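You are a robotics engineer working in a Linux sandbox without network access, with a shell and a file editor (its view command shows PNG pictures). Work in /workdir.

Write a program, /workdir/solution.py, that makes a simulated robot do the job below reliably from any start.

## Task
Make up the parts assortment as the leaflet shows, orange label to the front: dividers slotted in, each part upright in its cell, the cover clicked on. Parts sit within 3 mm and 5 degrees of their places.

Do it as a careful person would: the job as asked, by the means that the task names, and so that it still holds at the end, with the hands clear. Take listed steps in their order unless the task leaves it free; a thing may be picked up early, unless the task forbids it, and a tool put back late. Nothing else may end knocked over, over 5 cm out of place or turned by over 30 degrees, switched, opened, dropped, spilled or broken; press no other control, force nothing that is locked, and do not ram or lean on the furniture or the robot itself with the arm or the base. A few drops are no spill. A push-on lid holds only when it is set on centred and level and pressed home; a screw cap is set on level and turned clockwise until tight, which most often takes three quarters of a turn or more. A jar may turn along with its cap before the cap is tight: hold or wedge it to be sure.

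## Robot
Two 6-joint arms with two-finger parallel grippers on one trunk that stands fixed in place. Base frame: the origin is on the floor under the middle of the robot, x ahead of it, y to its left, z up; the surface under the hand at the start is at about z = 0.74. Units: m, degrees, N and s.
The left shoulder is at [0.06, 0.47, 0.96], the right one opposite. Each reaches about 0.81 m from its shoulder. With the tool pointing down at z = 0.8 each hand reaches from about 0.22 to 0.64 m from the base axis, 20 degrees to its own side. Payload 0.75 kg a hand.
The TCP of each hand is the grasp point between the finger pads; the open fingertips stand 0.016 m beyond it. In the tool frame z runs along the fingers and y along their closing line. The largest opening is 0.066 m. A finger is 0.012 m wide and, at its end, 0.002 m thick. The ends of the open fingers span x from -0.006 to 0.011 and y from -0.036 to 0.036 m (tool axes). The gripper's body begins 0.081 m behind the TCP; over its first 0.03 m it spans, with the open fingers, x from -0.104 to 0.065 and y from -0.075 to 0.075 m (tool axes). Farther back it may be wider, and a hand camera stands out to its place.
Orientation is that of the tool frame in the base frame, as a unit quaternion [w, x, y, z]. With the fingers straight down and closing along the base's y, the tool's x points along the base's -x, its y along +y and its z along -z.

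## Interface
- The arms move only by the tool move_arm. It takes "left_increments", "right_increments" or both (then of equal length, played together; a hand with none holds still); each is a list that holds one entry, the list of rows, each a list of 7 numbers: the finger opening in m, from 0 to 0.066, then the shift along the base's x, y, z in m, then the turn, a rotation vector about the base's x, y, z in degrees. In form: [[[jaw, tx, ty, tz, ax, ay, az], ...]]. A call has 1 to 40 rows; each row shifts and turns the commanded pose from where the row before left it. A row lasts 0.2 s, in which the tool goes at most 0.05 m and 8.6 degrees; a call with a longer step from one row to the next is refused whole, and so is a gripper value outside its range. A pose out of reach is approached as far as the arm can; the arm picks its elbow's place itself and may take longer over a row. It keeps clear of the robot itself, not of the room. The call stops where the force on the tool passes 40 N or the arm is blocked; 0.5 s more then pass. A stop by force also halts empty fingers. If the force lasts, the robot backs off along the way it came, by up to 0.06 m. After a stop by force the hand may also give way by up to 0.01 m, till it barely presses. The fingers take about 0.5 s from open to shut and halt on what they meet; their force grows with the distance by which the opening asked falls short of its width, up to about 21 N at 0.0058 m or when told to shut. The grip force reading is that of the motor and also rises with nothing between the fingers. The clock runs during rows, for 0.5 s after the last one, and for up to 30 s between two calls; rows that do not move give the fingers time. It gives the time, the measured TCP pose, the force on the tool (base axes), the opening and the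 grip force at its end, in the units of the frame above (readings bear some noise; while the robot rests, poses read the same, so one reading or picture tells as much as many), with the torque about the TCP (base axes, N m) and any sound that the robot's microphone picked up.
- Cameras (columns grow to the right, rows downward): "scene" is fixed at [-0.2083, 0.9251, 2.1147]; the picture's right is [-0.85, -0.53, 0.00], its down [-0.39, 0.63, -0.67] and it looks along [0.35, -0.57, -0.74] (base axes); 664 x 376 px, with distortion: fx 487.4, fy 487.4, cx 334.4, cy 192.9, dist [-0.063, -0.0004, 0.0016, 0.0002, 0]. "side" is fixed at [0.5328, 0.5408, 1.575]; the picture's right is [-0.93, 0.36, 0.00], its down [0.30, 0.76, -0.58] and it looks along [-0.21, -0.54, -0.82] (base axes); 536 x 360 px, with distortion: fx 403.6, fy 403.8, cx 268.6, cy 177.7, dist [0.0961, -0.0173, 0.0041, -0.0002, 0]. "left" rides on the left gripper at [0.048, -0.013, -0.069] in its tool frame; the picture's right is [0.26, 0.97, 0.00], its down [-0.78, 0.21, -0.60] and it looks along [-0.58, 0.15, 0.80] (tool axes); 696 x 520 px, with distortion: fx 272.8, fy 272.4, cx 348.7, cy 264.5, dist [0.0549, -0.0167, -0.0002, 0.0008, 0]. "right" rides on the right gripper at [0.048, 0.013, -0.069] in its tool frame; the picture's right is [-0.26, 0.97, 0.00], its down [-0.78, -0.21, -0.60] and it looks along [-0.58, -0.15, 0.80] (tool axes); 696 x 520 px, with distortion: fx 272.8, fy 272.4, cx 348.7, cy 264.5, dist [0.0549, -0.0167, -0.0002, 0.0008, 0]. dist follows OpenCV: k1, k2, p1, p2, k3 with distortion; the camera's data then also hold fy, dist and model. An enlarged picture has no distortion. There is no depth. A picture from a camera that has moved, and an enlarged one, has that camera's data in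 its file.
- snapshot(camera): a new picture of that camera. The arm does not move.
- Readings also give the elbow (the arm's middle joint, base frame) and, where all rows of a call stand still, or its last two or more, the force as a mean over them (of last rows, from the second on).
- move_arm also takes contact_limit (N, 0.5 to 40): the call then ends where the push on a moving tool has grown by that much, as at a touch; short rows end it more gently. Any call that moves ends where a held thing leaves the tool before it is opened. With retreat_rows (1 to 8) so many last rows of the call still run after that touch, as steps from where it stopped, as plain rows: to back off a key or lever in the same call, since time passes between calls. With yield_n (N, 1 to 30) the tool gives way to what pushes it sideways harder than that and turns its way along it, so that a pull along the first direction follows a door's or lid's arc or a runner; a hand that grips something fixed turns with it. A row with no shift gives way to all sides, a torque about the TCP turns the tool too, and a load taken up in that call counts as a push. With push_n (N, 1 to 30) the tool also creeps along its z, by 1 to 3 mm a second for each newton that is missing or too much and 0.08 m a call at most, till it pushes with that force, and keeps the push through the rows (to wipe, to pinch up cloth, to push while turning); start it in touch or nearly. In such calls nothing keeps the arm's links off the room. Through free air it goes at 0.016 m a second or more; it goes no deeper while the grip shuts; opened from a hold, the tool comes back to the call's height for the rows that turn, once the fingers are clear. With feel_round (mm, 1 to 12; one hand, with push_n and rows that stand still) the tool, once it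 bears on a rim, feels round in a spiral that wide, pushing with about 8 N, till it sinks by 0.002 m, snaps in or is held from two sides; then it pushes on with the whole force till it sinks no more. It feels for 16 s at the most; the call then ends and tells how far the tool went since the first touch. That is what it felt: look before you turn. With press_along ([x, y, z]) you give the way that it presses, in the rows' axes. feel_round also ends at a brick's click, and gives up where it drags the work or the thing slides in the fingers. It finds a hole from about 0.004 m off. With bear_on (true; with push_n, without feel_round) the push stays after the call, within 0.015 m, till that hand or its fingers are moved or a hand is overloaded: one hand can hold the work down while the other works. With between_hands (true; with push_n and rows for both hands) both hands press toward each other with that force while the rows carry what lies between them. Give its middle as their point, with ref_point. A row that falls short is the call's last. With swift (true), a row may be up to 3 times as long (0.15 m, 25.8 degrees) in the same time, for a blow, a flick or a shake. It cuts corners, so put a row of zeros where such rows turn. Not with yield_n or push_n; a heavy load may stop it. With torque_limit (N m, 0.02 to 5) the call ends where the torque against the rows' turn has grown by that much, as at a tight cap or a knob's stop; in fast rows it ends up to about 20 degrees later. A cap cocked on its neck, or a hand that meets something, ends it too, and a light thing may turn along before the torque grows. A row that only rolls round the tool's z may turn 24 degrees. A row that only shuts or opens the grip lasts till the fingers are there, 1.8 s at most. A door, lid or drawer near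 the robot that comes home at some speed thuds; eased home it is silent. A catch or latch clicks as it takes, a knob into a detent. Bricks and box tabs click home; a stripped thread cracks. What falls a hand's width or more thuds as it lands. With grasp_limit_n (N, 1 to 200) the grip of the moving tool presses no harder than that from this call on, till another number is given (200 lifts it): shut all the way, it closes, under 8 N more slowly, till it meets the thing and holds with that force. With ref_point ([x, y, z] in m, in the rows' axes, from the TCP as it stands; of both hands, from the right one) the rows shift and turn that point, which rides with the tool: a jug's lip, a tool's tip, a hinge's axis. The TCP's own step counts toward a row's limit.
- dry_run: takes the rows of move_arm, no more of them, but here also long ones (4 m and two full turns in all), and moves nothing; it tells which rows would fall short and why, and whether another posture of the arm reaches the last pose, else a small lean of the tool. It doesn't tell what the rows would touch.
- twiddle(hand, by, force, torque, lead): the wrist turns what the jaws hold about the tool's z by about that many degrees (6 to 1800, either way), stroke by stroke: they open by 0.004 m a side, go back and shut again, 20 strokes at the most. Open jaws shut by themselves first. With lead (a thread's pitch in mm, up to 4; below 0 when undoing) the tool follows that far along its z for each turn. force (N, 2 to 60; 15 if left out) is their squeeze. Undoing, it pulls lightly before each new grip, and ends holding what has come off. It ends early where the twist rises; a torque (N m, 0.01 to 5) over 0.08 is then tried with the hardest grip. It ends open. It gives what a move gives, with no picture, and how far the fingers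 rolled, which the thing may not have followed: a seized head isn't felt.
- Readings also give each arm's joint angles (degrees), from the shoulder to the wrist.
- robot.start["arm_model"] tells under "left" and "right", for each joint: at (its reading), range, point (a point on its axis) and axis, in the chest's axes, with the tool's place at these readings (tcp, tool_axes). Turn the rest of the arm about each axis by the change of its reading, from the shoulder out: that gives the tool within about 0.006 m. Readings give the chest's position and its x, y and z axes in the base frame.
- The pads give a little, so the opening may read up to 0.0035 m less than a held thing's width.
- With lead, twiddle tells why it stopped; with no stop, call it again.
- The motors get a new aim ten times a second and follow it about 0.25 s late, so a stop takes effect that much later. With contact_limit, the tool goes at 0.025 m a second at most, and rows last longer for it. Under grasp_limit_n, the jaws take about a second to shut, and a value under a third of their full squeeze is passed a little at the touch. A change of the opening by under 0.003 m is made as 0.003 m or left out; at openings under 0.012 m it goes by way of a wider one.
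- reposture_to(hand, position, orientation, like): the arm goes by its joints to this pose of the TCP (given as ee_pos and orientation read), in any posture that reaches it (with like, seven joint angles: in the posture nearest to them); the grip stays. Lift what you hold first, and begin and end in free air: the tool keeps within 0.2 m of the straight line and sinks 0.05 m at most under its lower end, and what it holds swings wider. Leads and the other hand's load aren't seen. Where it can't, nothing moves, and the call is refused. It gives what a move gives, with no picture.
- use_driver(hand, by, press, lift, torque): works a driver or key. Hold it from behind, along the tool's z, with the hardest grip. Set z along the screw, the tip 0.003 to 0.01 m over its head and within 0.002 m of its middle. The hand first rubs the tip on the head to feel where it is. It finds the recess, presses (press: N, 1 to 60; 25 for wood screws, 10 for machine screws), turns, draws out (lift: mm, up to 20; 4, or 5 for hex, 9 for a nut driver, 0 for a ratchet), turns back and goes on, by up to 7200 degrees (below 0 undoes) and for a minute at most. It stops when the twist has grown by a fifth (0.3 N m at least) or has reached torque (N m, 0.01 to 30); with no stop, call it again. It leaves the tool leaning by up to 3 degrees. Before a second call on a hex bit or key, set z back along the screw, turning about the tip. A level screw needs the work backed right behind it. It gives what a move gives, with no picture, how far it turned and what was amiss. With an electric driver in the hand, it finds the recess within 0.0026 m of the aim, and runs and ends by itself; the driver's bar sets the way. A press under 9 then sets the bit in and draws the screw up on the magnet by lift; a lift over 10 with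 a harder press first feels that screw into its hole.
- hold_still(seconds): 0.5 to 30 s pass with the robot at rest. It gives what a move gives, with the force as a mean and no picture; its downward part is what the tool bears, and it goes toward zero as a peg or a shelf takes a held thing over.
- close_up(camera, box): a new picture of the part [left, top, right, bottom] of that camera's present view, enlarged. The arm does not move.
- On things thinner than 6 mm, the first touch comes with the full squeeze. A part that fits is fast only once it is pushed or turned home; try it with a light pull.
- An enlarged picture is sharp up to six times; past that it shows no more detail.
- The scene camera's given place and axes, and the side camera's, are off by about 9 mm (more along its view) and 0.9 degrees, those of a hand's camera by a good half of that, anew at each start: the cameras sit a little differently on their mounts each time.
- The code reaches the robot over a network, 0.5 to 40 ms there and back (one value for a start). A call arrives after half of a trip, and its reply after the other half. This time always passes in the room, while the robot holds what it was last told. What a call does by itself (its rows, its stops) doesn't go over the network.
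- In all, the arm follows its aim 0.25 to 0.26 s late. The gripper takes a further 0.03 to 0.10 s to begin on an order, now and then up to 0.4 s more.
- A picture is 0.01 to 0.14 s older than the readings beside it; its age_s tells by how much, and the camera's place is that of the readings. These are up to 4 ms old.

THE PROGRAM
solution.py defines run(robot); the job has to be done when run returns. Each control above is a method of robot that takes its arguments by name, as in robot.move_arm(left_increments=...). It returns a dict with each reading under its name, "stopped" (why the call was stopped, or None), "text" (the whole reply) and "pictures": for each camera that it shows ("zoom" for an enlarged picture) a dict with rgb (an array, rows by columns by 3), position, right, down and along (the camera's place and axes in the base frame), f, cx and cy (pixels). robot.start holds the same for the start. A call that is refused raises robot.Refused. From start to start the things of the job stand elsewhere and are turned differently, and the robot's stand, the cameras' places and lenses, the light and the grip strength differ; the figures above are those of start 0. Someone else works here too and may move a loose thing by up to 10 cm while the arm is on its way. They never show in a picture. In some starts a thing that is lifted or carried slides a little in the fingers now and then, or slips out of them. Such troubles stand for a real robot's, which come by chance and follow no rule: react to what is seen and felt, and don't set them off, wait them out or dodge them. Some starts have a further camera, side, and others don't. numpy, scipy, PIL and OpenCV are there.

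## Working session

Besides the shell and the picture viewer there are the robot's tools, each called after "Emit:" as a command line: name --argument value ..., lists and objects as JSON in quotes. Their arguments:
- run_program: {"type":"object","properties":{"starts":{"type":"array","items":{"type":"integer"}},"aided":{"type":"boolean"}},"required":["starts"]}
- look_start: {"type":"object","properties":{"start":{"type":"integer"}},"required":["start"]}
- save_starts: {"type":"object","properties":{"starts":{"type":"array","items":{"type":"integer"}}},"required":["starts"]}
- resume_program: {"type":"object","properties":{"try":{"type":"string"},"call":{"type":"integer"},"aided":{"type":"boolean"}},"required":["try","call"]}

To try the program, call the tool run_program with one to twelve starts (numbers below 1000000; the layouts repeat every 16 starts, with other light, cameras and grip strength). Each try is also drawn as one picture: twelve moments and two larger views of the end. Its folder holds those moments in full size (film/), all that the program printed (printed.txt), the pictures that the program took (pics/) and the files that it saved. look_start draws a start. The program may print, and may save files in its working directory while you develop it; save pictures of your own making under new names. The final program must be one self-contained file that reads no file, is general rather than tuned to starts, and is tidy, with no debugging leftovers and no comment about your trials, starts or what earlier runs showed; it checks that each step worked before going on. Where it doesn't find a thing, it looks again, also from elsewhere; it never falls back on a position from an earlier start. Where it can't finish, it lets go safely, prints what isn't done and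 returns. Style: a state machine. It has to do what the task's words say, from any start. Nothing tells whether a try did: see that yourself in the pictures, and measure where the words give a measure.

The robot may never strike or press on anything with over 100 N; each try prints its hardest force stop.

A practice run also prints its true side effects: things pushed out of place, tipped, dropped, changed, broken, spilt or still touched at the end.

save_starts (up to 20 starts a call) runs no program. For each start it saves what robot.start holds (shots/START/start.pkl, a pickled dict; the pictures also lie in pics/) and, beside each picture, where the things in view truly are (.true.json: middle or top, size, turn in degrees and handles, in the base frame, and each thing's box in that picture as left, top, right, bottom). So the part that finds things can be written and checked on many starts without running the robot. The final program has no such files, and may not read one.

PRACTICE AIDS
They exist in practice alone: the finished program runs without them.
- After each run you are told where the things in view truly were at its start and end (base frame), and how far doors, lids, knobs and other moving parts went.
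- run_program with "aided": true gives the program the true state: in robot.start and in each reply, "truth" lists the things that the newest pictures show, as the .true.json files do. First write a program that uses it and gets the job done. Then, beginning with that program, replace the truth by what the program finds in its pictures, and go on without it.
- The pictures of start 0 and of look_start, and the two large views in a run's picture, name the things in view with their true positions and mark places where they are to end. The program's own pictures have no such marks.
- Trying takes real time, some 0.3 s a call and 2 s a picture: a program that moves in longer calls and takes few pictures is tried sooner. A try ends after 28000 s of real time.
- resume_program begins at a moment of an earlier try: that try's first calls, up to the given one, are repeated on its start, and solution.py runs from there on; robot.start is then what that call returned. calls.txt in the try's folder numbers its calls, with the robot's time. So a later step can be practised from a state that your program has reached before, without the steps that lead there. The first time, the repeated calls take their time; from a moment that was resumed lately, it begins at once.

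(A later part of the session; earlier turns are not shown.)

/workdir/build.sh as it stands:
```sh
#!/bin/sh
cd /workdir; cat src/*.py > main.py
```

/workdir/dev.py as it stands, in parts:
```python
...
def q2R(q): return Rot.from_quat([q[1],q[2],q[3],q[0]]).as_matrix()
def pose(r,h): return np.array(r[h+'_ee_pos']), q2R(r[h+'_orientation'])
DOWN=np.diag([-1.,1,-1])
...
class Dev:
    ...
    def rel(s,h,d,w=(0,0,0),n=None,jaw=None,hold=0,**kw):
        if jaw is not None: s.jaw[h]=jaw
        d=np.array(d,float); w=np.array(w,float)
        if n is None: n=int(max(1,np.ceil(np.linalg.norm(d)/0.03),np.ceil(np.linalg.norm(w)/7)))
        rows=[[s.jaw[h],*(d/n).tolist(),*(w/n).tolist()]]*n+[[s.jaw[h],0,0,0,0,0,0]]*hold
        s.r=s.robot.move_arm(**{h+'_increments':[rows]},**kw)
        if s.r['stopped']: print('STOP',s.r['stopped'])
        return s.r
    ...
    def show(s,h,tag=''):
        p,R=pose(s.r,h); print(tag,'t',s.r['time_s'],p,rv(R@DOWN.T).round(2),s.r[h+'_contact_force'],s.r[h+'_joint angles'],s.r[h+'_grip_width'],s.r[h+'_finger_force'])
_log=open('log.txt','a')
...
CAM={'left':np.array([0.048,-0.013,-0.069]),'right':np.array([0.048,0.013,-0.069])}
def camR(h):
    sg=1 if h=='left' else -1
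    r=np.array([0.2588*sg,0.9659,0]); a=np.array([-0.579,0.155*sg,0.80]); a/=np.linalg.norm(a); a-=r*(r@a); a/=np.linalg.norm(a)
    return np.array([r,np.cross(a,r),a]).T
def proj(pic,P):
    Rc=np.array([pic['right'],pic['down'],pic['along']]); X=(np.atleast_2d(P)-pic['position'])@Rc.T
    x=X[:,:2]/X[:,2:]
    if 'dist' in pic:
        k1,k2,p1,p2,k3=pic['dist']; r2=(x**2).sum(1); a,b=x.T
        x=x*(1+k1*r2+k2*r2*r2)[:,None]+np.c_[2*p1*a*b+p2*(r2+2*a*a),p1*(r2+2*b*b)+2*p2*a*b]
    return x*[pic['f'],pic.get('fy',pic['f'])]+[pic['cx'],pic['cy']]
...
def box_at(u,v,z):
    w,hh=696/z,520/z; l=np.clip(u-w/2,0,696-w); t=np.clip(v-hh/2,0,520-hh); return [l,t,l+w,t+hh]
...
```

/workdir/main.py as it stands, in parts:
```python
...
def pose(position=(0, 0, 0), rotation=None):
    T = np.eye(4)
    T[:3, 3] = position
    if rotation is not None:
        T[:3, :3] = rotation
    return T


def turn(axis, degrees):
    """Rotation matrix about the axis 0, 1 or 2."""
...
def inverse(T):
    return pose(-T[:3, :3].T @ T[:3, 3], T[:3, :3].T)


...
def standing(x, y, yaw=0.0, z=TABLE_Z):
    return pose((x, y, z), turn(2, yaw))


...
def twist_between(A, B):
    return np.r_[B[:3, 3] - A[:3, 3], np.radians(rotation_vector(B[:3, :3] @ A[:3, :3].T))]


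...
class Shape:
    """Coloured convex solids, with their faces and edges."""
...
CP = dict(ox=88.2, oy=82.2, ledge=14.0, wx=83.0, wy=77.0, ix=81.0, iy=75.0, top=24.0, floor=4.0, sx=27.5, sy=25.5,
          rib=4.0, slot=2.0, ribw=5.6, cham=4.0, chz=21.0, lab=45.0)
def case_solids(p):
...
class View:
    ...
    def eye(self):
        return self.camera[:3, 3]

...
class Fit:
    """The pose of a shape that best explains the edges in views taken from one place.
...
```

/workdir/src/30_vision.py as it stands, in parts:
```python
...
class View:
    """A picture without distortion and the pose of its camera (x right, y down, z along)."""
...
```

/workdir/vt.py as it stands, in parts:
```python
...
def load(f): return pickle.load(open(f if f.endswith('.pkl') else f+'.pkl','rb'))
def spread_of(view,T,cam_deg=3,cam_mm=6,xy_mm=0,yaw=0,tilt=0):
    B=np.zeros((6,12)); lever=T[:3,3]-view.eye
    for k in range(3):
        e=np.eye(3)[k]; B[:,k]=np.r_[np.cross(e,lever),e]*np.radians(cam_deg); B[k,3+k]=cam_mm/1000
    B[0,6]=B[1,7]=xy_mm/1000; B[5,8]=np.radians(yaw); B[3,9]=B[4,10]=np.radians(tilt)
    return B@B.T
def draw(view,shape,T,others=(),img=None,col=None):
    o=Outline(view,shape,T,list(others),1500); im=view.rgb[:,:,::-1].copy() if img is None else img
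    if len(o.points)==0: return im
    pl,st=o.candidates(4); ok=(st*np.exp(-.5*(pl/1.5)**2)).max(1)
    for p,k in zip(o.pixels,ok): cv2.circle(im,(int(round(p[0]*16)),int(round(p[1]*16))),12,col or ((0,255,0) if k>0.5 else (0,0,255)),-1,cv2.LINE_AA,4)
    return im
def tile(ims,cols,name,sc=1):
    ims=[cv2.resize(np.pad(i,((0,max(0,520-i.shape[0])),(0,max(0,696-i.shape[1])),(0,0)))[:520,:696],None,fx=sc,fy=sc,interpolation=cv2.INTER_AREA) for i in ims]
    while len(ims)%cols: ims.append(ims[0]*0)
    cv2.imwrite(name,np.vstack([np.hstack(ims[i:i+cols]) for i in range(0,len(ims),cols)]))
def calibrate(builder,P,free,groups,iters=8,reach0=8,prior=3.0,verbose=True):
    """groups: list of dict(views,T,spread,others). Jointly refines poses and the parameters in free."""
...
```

View /workdir/my/leafs.png

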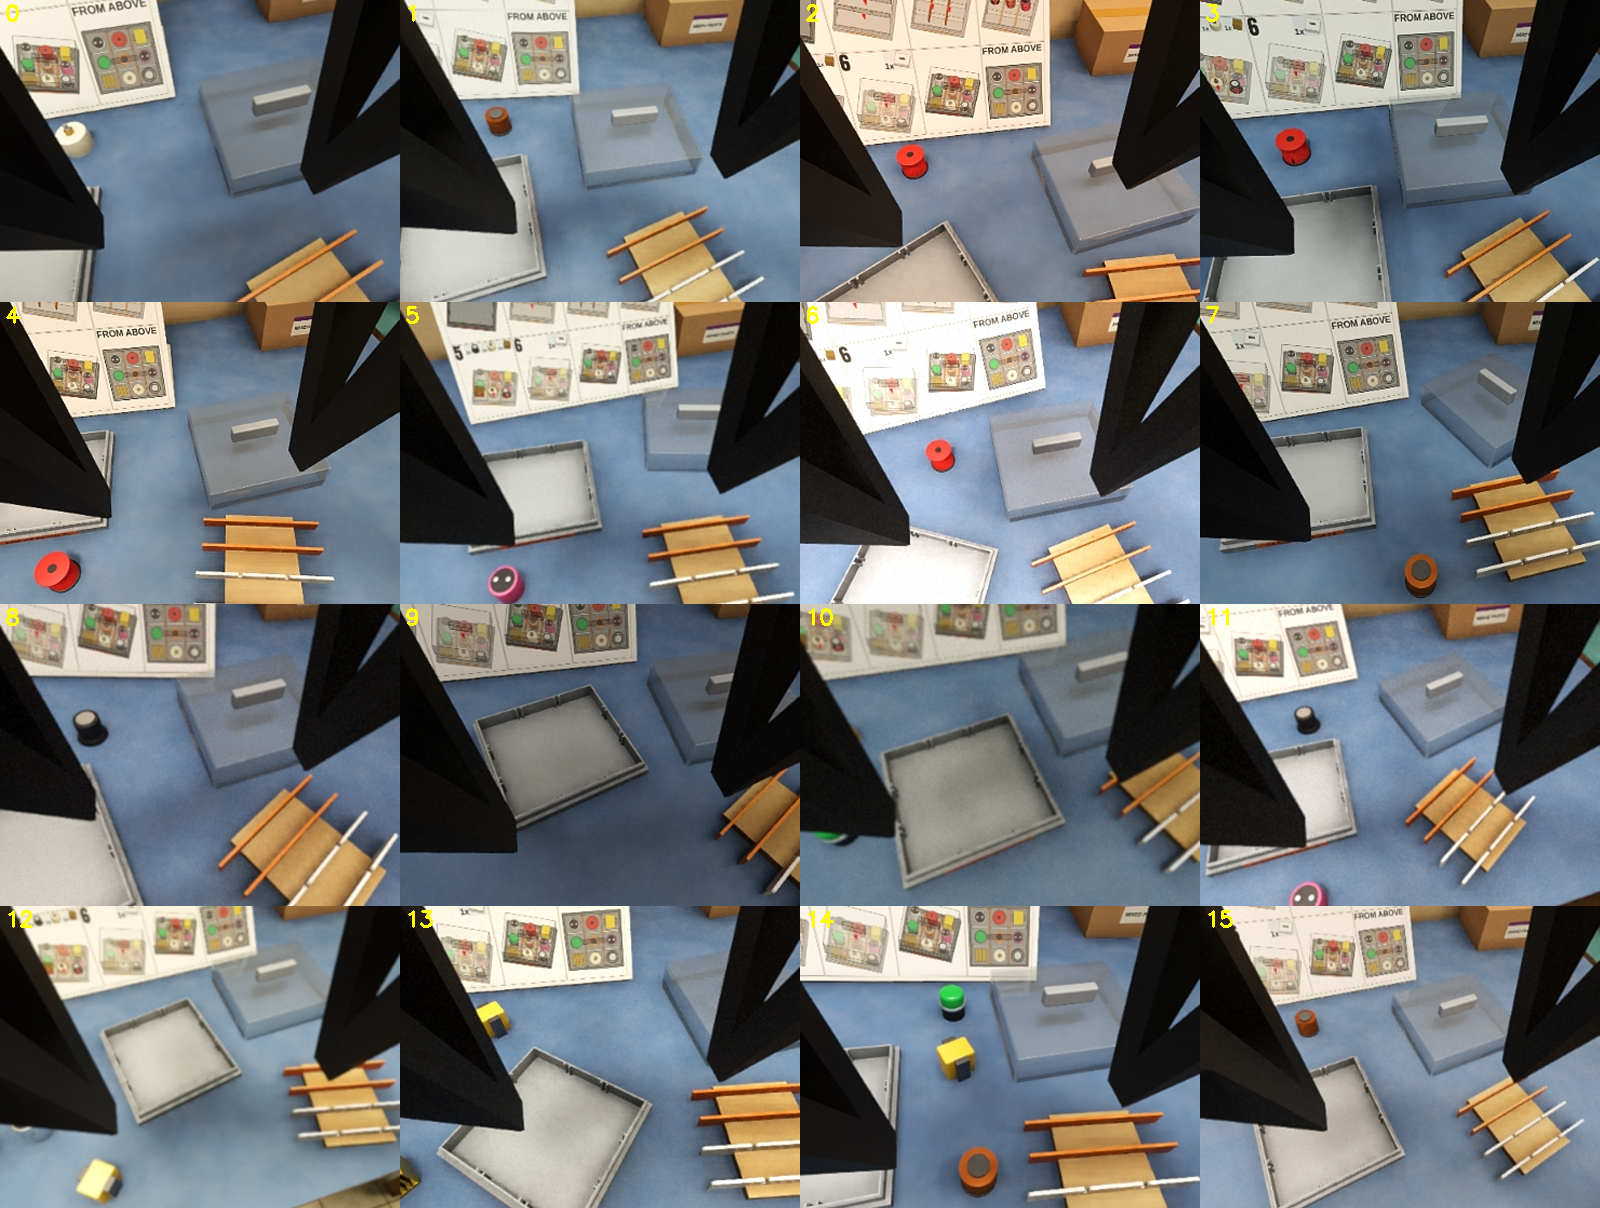

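```bash
cd /workdir
cat > src/40_arm.py <<'EOF'


# ------------------------------------------------------------------------------------------------ arm

UPPER_ARM, FOREARM, HAND = np.array([0.06, 0.0, 0.3]), 0.3, 0.2
JOINT_AXES = (2, 1, 1, 0, 1, 0)
JOINT_LOW, JOINT_HIGH = np.array([-120, -60, 28, -110, 22, -165]), np.array([120, 66, 165, 110, 118, 165])
TOOL_ON_WRIST = pose((HAND, 0, 0), turn(1, 90))
OPEN = 0.066


def tool_axes(yaw, pitch):
    """Fingers down, leaning by pitch so that they point towards the direction yaw."""
    return turn(2, yaw) @ turn(1, 180 - pitch)


class Chain:
    """The kinematics of one arm: waist, shoulder, elbow, forearm roll, wrist pitch and wrist roll."""

    def __init__(self, shoulder):
        self.shoulder = np.array(shoulder, float)

    def frames(self, joints):
        links = (self.shoulder, (0, 0, 0), UPPER_ARM, (FOREARM, 0, 0), (0, 0, 0), (0, 0, 0))
        frames = [np.eye(4)]
        for link, axis, angle in zip(links, JOINT_AXES, joints - (0, 0, 90, 0, 0, 0)):
            frames.append(frames[-1] @ pose(link, turn(axis, angle)))
        return frames[1:]

    def forward(self, joints):
        return self.frames(joints)[-1] @ TOOL_ON_WRIST

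    def solve(self, tool):
        """The joints for a tool pose, with the elbow up; a pose too far away gives a straight elbow."""
        hand = tool @ inverse(TOOL_ON_WRIST)
        x, y, z = hand[:3, 3] - self.shoulder
        upper, kink = np.linalg.norm(UPPER_ARM), np.arctan2(UPPER_ARM[0], UPPER_ARM[2])
        bend = np.arccos(np.clip((x * x + y * y + z * z - upper ** 2 - FOREARM ** 2) / (2 * upper * FOREARM), -1, 1))
        lean = np.arctan2(np.hypot(x, y), z) - np.arctan2(FOREARM * np.sin(bend), upper + FOREARM * np.cos(bend))
        waist, shoulder, elbow = np.degrees([np.arctan2(y, x), lean - kink, bend + kink])
        M = (turn(2, waist) @ turn(1, shoulder + elbow - 90)).T @ hand[:3, :3]
        wrist = np.arctan2(M[1, 0], -M[2, 0]), np.arccos(np.clip(M[0, 0], -1, 1)), np.arctan2(M[0, 1], M[0, 2])
        return np.r_[waist, shoulder, elbow, np.degrees(wrist)]

    def margin(self, tool):
        """Degrees by which the joints stay within their comfortable ranges."""
        joints = self.solve(tool)
        return min((joints - JOINT_LOW).min(), (JOINT_HIGH - joints).min())


class Drive:
    """Moves one arm's joints to wanted readings, making up for their sag and friction."""

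    def __init__(self, robot, side):
        self.robot, self.side, self.reply = robot, side, robot.start
        self.chain = Chain((0.06, 0.47 if side == "left" else -0.47, 0.96))
        self.sag = np.array([0.0, -1.1, -0.45, 0.0, -0.2, 0.0])
        self.play = np.array([0.27, 0.75, 0.4, 0.2, 0.2, 0.2])
        self.way, self.jaw = np.zeros(6), OPEN
        self.reply = robot.reposture_to(hand=side, position=self.read("ee_pos"), orientation=self.read("orientation"),
                                        like=self.read("joint angles"))
        self.command = self.tool_reading(robot.start)

    def read(self, name):
        return self.reply[f"{self.side}_{name}"]

    def tool_reading(self, reply):
        w, x, y, z = reply[self.side + "_orientation"]
        return pose(reply[self.side + "_ee_pos"], Rotation.from_quat([x, y, z, w]).as_matrix())

    @property
    def joints(self):
        return self.chain.solve(self.tool_reading(self.reply))

    def send(self, commands, **options):
        """Plays commanded poses as rows. Returns why they were cut short, or None."""
        rows = []
        for command in commands:
            step = twist_between(self.command, command)
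            step[3:] = np.degrees(step[3:])
            count = int(max(np.linalg.norm(step[:3]) / 0.048, np.linalg.norm(step[3:]) / 8.4)) + 1
            rows += [[float(self.jaw), *(step / count).tolist()]] * count
            self.command = command
        for first in range(0, len(rows), 40):
            self.reply = self.robot.move_arm(**{self.side + "_increments": [rows[first:first + 40]]}, **options)
            stopped = self.reply["stopped"] or ("out of reach" if "out of reach" in self.reply["text"] else None)
            if stopped:
                self.command = self.tool_reading(self.reply)
                return stopped
        return None

    def follow(self, path, free=True, **options):
        """Leads the joints through a path. In free air the lag that is left teaches sag and play."""
        start = self.joints
        last, aim, active, commands = start.copy(), self.chain.solve(self.command), np.zeros(6, bool), []
        for joints in path:
            moving = np.abs(joints - last) > (0.04, 0.04, 0.06, 0.15, 0.15, 0.12)
            self.way[moving], last[moving] = np.sign(joints - last)[moving], joints[moving]
            active |= moving
            aim = np.where(active, joints + self.sag + self.way * self.play, aim)
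            commands.append(self.chain.forward(aim))
        if free:
            commands += [commands[-1]] * 2 + [self.chain.forward(aim - 0.8 * active * self.way * self.play * (1, 1, 1, 0, 0, 0))]
        stopped = self.send(commands, **options)
        if free and not stopped:
            miss = np.clip(path[-1] - self.joints, -1.5, 1.5) * active
            self.sag += 0.45 * miss
            self.play[:3] += 0.06 * (miss * self.way)[:3]
        return stopped

    def set_jaw(self, opening, rows=2, **options):
        self.jaw = float(np.clip(opening, 0.0, OPEN))
        return self.send([self.command] * rows, **options)
EOF
sh build.sh
cat > dev2.py <<'EOF'
import sys; sys.path.insert(0,'/workdir')
from main import *
import pickle
np.set_printoptions(precision=4,suppress=True,linewidth=160)
_log=open('log.txt','a')
def L(*a): print(*a,file=_log,flush=True)
from dev import camR,CAM,box_at,proj
def aim(h,target,dist,yaw,pitch,up=0):
    R=tool_axes(yaw,pitch); C=R@camR(h); ray=C@[0,-np.sin(np.radians(up)),np.cos(np.radians(up))]
    return pose(np.array(target)-dist*ray-R@CAM[h],R)
def things(r): return r['truth'] if isinstance(r['truth'],list) else r['truth']['things']
def goq(D,T,via=None):
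    path=[]; q0=D.joints
    for X in ([*via,T] if via else [T]):
        q1=D.chain.solve(X); n=int(np.abs(q1-q0).max()/5)+1; path+=[q0+(q1-q0)*k/n for k in range(1,n+1)]; q0=q1
    s=D.follow(path)
    if s: L('STOP',s)
def keep(D,name,pic,extra=None):
    d=dict(pic); d['read']={k:v for k,v in D.reply.items() if k not in('pictures','text','arm_model','truth')}; d['extra']=extra; d['way']=D.way.copy(); d['side']=D.side
    pickle.dump(d,open(name+'.pkl','wb')); return d
def snap(D,name):
    r=D.robot.snapshot(camera=D.side); return keep(D,name,r['pictures'][D.side],r.get('truth'))
def zoom(D,box,name):
    r=D.robot.close_up(camera=D.side,box=[int(b) for b in box]); return keep(D,name,r['pictures']['zoom'],r.get('truth'))
HOME={'left':pose((0.25,0.35,1.0),tool_axes(-20,0)),'right':pose((0.25,-0.35,1.0),tool_axes(20,0))}
EOF
cat > solution.py <<'EOF'
import sys; sys.path.insert(0,'/workdir')
from dev2 import *
def run(robot):
    tr={t['name']:t for t in things(robot.start)}; c=np.array(tr['grey assortment case']['centre'])
    pickle.dump(tr,open('truth.pkl','wb'))
    A={h:Drive(robot,h) for h in ('left','right')}; rng=np.random.default_rng(0)
    for h in A: goq(A[h],HOME[h])
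    for h,D in A.items():
        rad=np.degrees(np.arctan2(*(c-D.chain.shoulder)[1::-1])); n=0
        while n<26:
            T=aim(h,c+rng.uniform(-.03,.03,3)*[1,1,0],rng.uniform(0.15,0.33),rad+rng.uniform(-80,80),rng.uniform(-8,35),rng.uniform(5,22))
            if D.chain.margin(T)<3 or T[2,3]<0.84 or T[0,3]<0.24: continue
            goq(D,T); L(h,n,D.joints.round(1),(D.joints-D.chain.solve(T)).round(2),D.sag.round(2),D.play.round(2))
            snap(D,f'{h}{n:02d}_z0'); u,v=proj(pickle.load(open(f'{h}{n:02d}_z0.pkl','rb')),c)[0]
            zoom(D,box_at(u,v,2),f'{h}{n:02d}_z1'); n+=1
        for k,w in enumerate((0.066,0.044,0.022,0.0)):
            if k==0: goq(D,aim(h,c,0.17,rad,25,0))
            D.set_jaw(w,4); snap(D,f'f{h}{k}_w'); zoom(D,box_at(348,264,2),f'f{h}{k}_z')
        D.set_jaw(0.066); goq(D,HOME[h])
EOF
```

```text
(no output)
```

Emit:
run_program --starts '[3,9]' --aided true

```text
start 3: the program ran to its end; ended at 253 s after 190 calls; force stops 0; side effects: none; picture: runs/014_start3/film.png
truly, at the start (base frame, m): grey assortment case middle [0.421, -0.034, 0.752], turned -95.0 degrees; long white divider middle [0.29, -0.276, 0.754], turned -76.0 degrees; long white divider middle [0.322, -0.268, 0.754], turned -76.0 degrees; short orange divider middle [0.354, -0.26, 0.754], turned -76.0 degrees; short orange divider middle [0.386, -0.252, 0.754], turned -76.0 degrees; silver capacitor middle [0.381, 0.392, 0.763], turned 3.0 degrees; red wire spool middle [0.578, -0.032, 0.758], turned -172.0 degrees; yellow transformer middle [0.488, 0.132, 0.759], turned 91.0 degrees; green pilot lamp middle [0.328, 0.25, 0.761], turned 145.0 degrees; copper choke middle [0.513, 0.205, 0.758], turned 143.0 degrees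; pink capacitor middle [0.596, 0.298, 0.761], turned 21.0 degrees; gold heat sink middle [0.243, 0.169, 0.757], turned -65.0 degrees; cream rheostat middle [0.349, 0.131, 0.763], turned -31.0 degrees; fluted black knob middle [0.588, 0.101, 0.757], turned -110.0 degrees; clear cover middle [0.531, -0.252, 0.775], turned -96.0 degrees; divider stand middle [0.338, -0.264, 0.745], turned -76.0 degrees
truly, at the end (base frame, m): grey assortment case middle [0.421, -0.034, 0.752], turned -95.0 degrees; long white divider middle [0.29, -0.276, 0.754], turned -76.0 degrees; long white divider middle [0.322, -0.268, 0.754], turned -76.0 degrees; short orange divider middle [0.354, -0.26, 0.754], turned -76.0 degrees; short orange divider middle [0.386, -0.252, 0.754], turned -76.0 degrees; silver capacitor middle [0.381, 0.392, 0.763], turned 3.0 degrees; red wire spool middle [0.578, -0.032, 0.758], turned -172.0 degrees; yellow transformer middle [0.488, 0.132, 0.759], turned 91.0 degrees; green pilot lamp middle [0.328, 0.25, 0.761], turned 145.0 degrees; copper choke middle [0.513, 0.205, 0.758], turned 143.0 degrees; pink capacitor middle [0.596, 0.298, 0.761], turned 21.0 degrees; gold heat sink middle [0.243, 0.169, 0.757], turned -65.0 degrees; cream rheostat middle [0.349, 0.131, 0.763], turned -31.0 degrees; fluted black knob middle [0.588, 0.101, 0.757], turned -110.0 degrees; clear cover middle [0.506, -0.336, 0.775], turned -96.0 degrees; divider stand middle [0.338, -0.264, 0.745], turned -76.0 degrees

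start 9: the program ran to its end; ended at 234 s after 190 calls; force stops 0; side effects: none; picture: runs/014_start9/film.png
truly, at the start (base frame, m): grey assortment case middle [0.536, -0.085, 0.752], turned 104.0 degrees; long white divider middle [0.323, -0.349, 0.754], turned -63.0 degrees; long white divider middle [0.353, -0.334, 0.754], turned -63.0 degrees; short orange divider middle [0.382, -0.319, 0.754], turned -63.0 degrees; short orange divider middle [0.412, -0.304, 0.754], turned -63.0 degrees; silver capacitor middle [0.398, 0.136, 0.763], turned -128.0 degrees; red wire spool middle [0.331, 0.163, 0.758], turned -117.0 degrees; yellow transformer middle [0.541, 0.393, 0.759], turned 138.0 degrees; green pilot lamp middle [0.59, 0.236, 0.761], turned -65.0 degrees; copper choke middle [0.594, 0.168, 0.758], turned 55.0 degrees; pink capacitor middle [0.54, 0.07, 0.761], turned 9.0 degrees; gold heat sink middle [0.305, 0.093, 0.757], turned 100.0 degrees; cream rheostat middle [0.468, 0.347, 0.763], turned -23.0 degrees; fluted black knob middle [0.423, 0.226, 0.757], turned 36.0 degrees; clear cover middle [0.562, -0.33, 0.775], turned -89.0 degrees; divider stand middle [0.368, -0.326, 0.745], turned -63.0 degrees
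truly, at the end (base frame, m): grey assortment case middle [0.536, -0.085, 0.752], turned 104.0 degrees; long white divider middle [0.323, -0.349, 0.754], turned -63.0 degrees; long white divider middle [0.353, -0.334, 0.754], turned -63.0 degrees; short orange divider middle [0.382, -0.319, 0.754], turned -63.0 degrees; short orange divider middle [0.412, -0.304, 0.754], turned -63.0 degrees; silver capacitor middle [0.398, 0.136, 0.763], turned -128.0 degrees; red wire spool middle [0.331, 0.163, 0.758], turned -117.0 degrees; yellow transformer middle [0.541, 0.393, 0.759], turned 138.0 degrees; green pilot lamp middle [0.59, 0.236, 0.761], turned -65.0 degrees; copper choke middle [0.594, 0.168, 0.758], turned 55.0 degrees; pink capacitor middle [0.54, 0.07, 0.761], turned 9.0 degrees; gold heat sink middle [0.305, 0.093, 0.757], turned 100.0 degrees; cream rheostat middle [0.468, 0.347, 0.763], turned -23.0 degrees; fluted black knob middle [0.423, 0.226, 0.757], turned 36.0 degrees; clear cover middle [0.562, -0.33, 0.775], turned -89.0 degrees; divider stand middle [0.368, -0.326, 0.745], turned -63.0 degrees
```

```bash
cd /workdir; grep -i stop runs/014_start*/log.txt; cat > t6.py <<'EOF'
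from vt import *
CP.update(ix=81.5,iy=75.5,wx=83.5,wy=77.5,ox=88.3,oy=82.3,ledge=16,sx=27.7,sy=25.8,slot=1.65,rib=3.1,ribw=5.2,cham=3.3,chz=20)
S=Shape(case_solids(CP)); out={}
for run in ('014_start3','014_start9'):
    tr=load(f'runs/{run}/truth')['grey assortment case']; T0=standing(*tr['centre'][:2],tr['yaw'])
    for h in ('left','right'):
        ims=[]
        for n in range(26):
            vs=[View(load(f'runs/{run}/{h}{n:02d}_z{k}')) for k in (0,1)]
            t=time.time(); F=Fit(vs,S,T0,spread_of(vs[0],T0,3,6))
            out[run,h,n]=F.T; print(h,n,round(F.score,2),F.points,round(time.time()-t,2),(twist_between(T0,F.T)*[1e3,1e3,1e3,57.3,57.3,57.3]).round(1)) if (F.score<0.5 or n<2) else 0
            ims.append(draw(vs[0],S,F.T))
        tile(ims[:20],5,f'my/cal_{run}_{h}.png',0.5)
pickle.dump(out,open('my/cal14.pkl','wb'))
EOF
python3 t6.py
```

```text
left 0 0.72 1099 0.29 [ 3.4 -2.8 -4.5  0.  -1.3  1.4]
left 1 0.77 1076 0.11 [-1.3  1.9 -2.4  0.4 -0.4  1. ]
right 0 0.72 1077 0.33 [-14.1   6.1  -3.2   1.9   1.6   0.2]
right 1 0.84 1052 0.12 [-14.2  11.9  -6.3   2.    2.5   1.5]
left 0 0.79 706 0.1 [ -7.4   6.2 -21.5   3.6   0.7  -4.7]
left 1 0.83 700 0.07 [ -0.4  17.8 -21.5   4.3   0.3  -3.2]
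right 0 0.81 886 0.08 [ 8.3 -2.7 -7.5  0.7 -1.  -0.9]
right 1 0.86 891 0.11 [-4.8 12.1 -0.3  2.5 -1.9  0.3]
```

View /workdir/my/cal_014_start3_left.png

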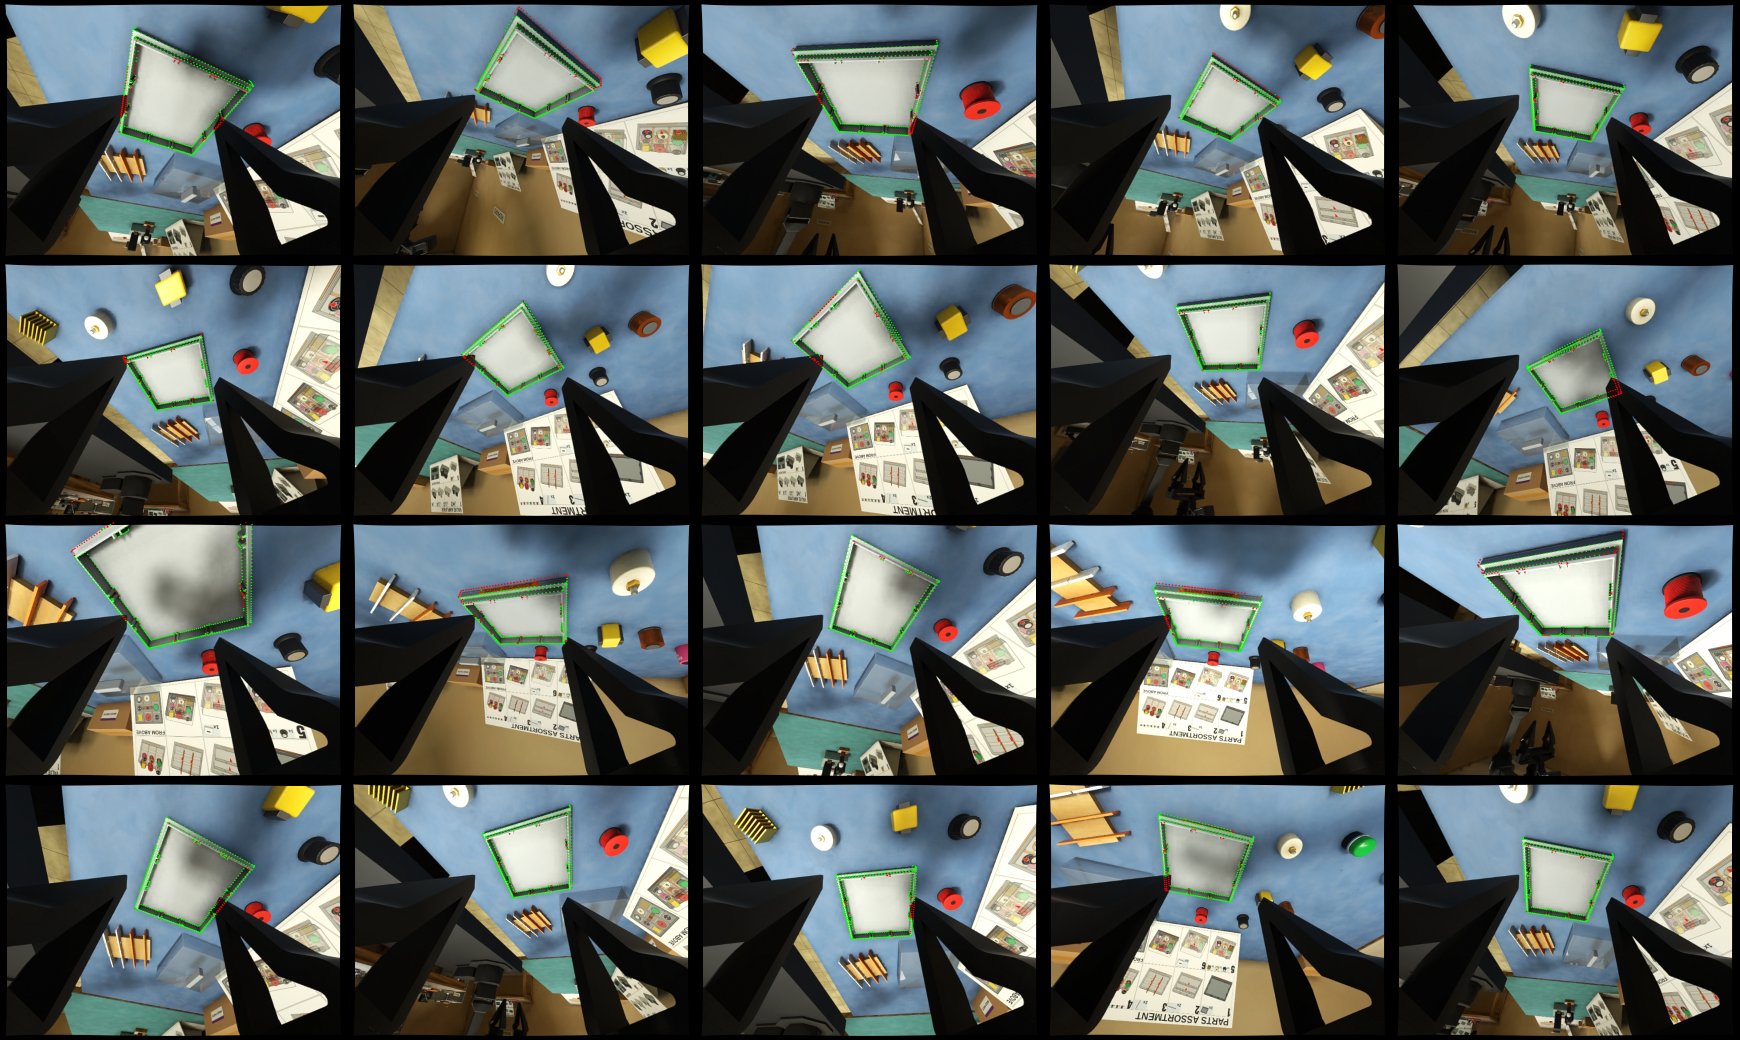

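```bash
cd /workdir; cat > t7.py <<'EOF'
from vt import *
CP.update(ix=81.5,iy=75.5,wx=83.5,wy=77.5,ox=88.3,oy=82.3,ledge=16,sx=27.7,sy=25.8,slot=1.65,rib=3.1,ribw=5.2,cham=3.3,chz=20)
S=Shape(case_solids(CP)); out=load('my/cal14'); ims=[]
for n in (11,14):
    v=View(load(f'runs/014_start3/left{n:02d}_z1')); ims+=[v.rgb[:,:,::-1],draw(v,S,out['014_start3','left',n])]
tile(ims,2,'my/m1.png',1.2)
EOF
python3 t7.py
```

```text
(no output)
```

View /workdir/my/m1.png

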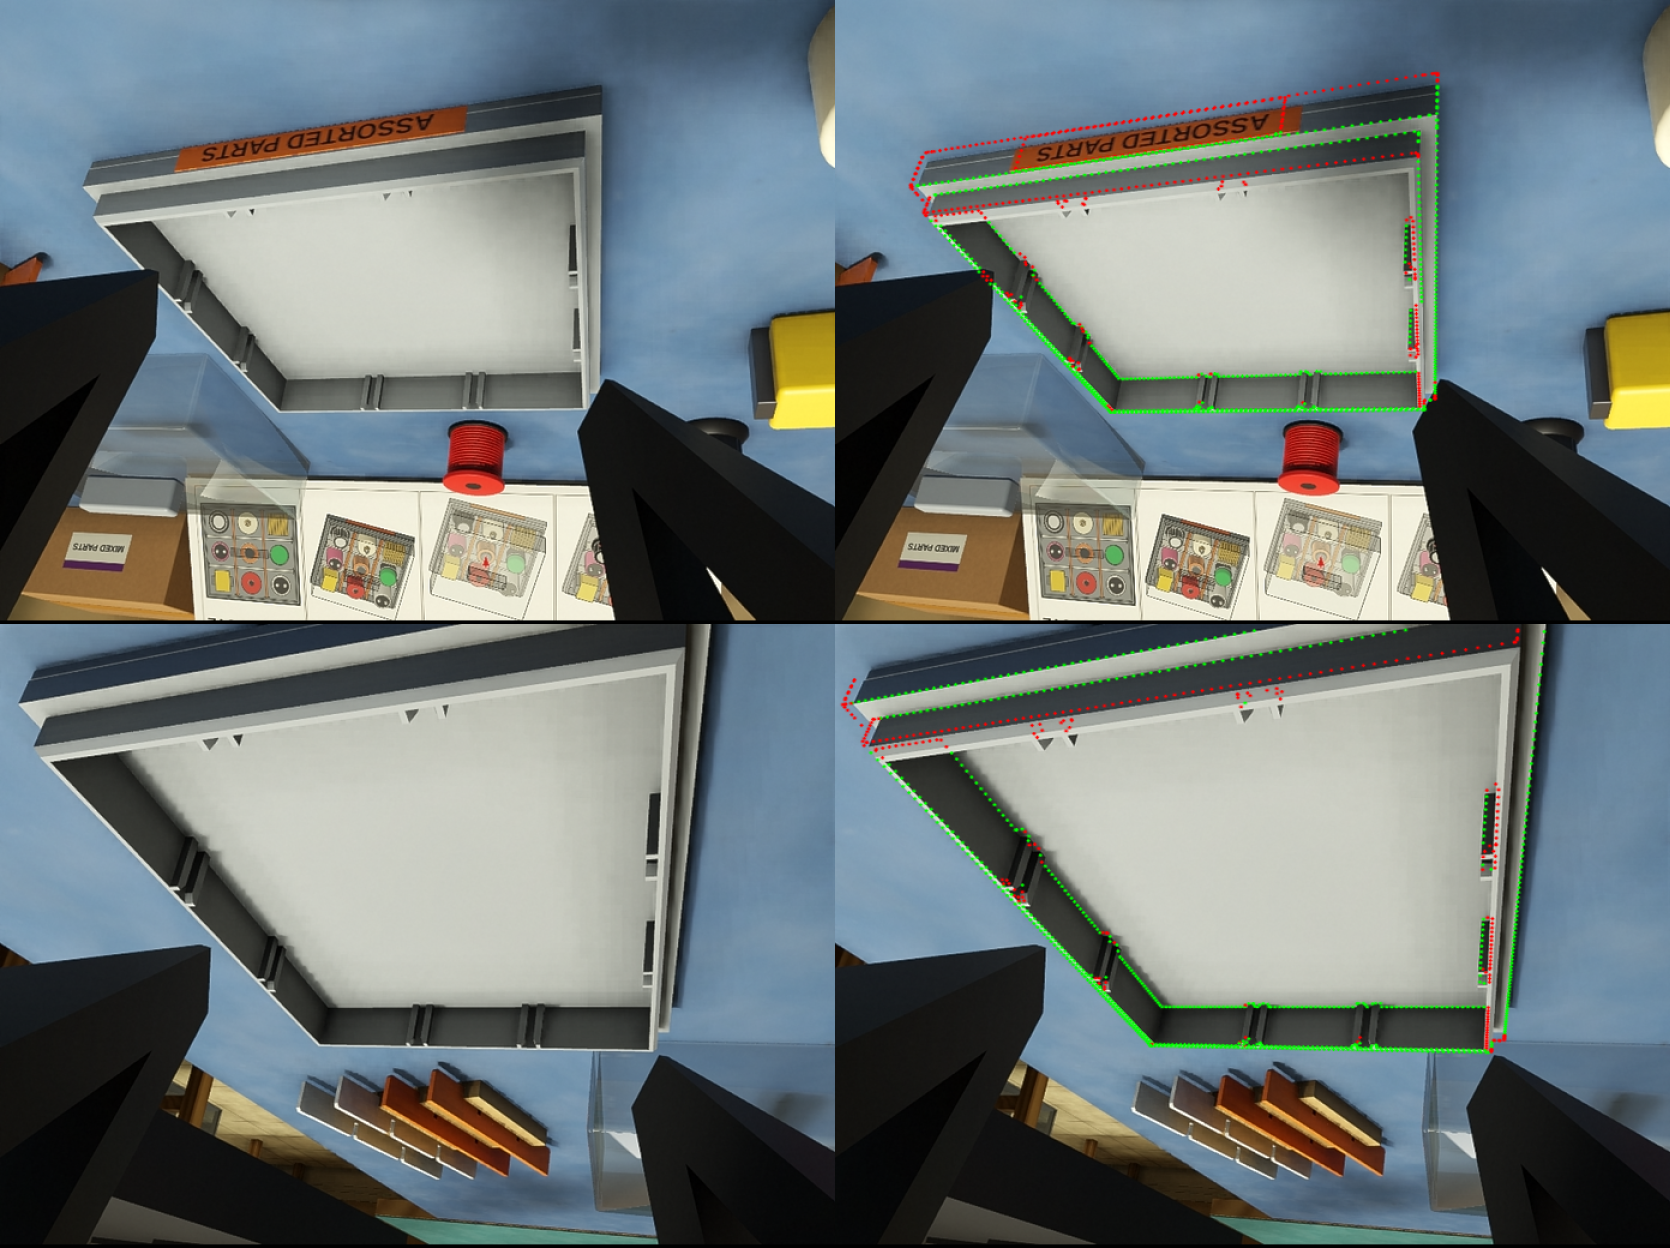

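```bash
cd /workdir; cat > t7.py <<'EOF'
from vt import *
CP.update(ix=81.5,iy=75.5,wx=83.5,wy=77.5,ox=88.3,oy=82.3,ledge=13,sx=27.7,sy=25.8,slot=1.65,rib=3.1,ribw=5.2,cham=3.3,chz=20)
P=dict(CP); groups=[]
for rnd in range(2):
  S=Shape(case_solids(P)); groups=[]
  for run in ('014_start3','014_start9'):
    tr=load(f'runs/{run}/truth')['grey assortment case']; T0=standing(*tr['centre'][:2],tr['yaw'])
    for h in ('left','right'):
        for n in range(0,26,2 if rnd==0 else 1):
            vs=[View(load(f'runs/{run}/{h}{n:02d}_z{k}')) for k in (0,1)]; sp=spread_of(vs[0],T0,3,6)
            F=Fit(vs,S,T0,sp,enough=0.85); groups.append(dict(views=vs[1:],T=F.T,spread=sp,key=(run,h,n)))
  P=calibrate(case_solids,P,[k for k in P if k not in ('ox',)],groups,iters=6,reach0=6)
S=Shape(case_solids(P)); ims=[]
for g in groups:
    if g['key'] in [('014_start3','left',11),('014_start3','left',14),('014_start3','right',3),('014_start9','right',5)]: ims.append(draw(g['views'][0],S,g['T']))
tile(ims,2,'my/m1.png',1.2); pickle.dump(P,open('my/caseP.pkl','wb'))
EOF
time python3 t7.py
```

```text
oy=82.20(0.04) ledge=11.38(0.10) wx=83.66(0.02) wy=77.43(0.04) ix=81.11(0.03) iy=75.03(0.03) top=21.37(0.10) floor=1.95(0.11) sx=27.53(0.04) sy=25.52(0.03) rib=3.04(0.03) slot=1.84(0.05) ribw=4.99(0.03) cham=3.28(0.04) chz=18.38(0.32) lab=46.92(0.45)
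scores [0.72 0.81 0.84 0.88 0.89 0.84 0.84 0.86 0.85 0.85 0.89 0.78 0.81 0.74 0.7  0.78 0.8  0.83 0.69 0.85 0.69 0.78 0.89 0.75 0.82 0.75 0.88 0.8  0.66 0.91 0.89 0.78 0.86
 0.85 0.85 0.6  0.86 0.85 0.78 0.89 0.9  0.71 0.88 0.87 0.74 0.65 0.71 0.75 0.85 0.76 0.82 0.72]
oy=82.22(0.03) ledge=11.37(0.06) wx=83.65(0.02) wy=77.54(0.03) ix=81.10(0.02) iy=75.06(0.02) top=21.42(0.06) floor=2.00(0.06) sx=27.49(0.03) sy=25.51(0.03) rib=3.08(0.02) slot=1.86(0.04) ribw=4.97(0.03) cham=3.26(0.03) chz=18.48(0.23) lab=49.68(0.16)
scores [0.72 0.87 0.8  0.91 0.84 0.86 0.89 0.85 0.9  0.85 0.84 0.86 0.83 0.86 0.86 0.79 0.89 0.84 0.86 0.85 0.9  0.8  0.75 0.89 0.8  0.7  0.73 0.88 0.69 0.85 0.56 0.65 0.8
 0.67 0.82 0.59 0.69 0.62 0.85 0.61 0.69 0.8  0.75 0.86 0.89 0.78 0.75 0.86 0.56 0.81 0.74 0.77 0.89 0.9  0.79 0.83 0.9  0.88 0.92 0.91 0.88 0.86 0.78 0.91 0.84 0.86
 0.88 0.89 0.89 0.85 0.85 0.89 0.84 0.91 0.87 0.89 0.8  0.8  0.89 0.92 0.9  0.76 0.7  0.64 0.88 0.77 0.88 0.81 0.74 0.9  0.65 0.82 0.72 0.66 0.76 0.9  0.87 0.91 0.76
 0.66 0.84 0.81 0.73 0.69]
real	0m36.139s
user	1m10.835s
sys	0m0.950s
```

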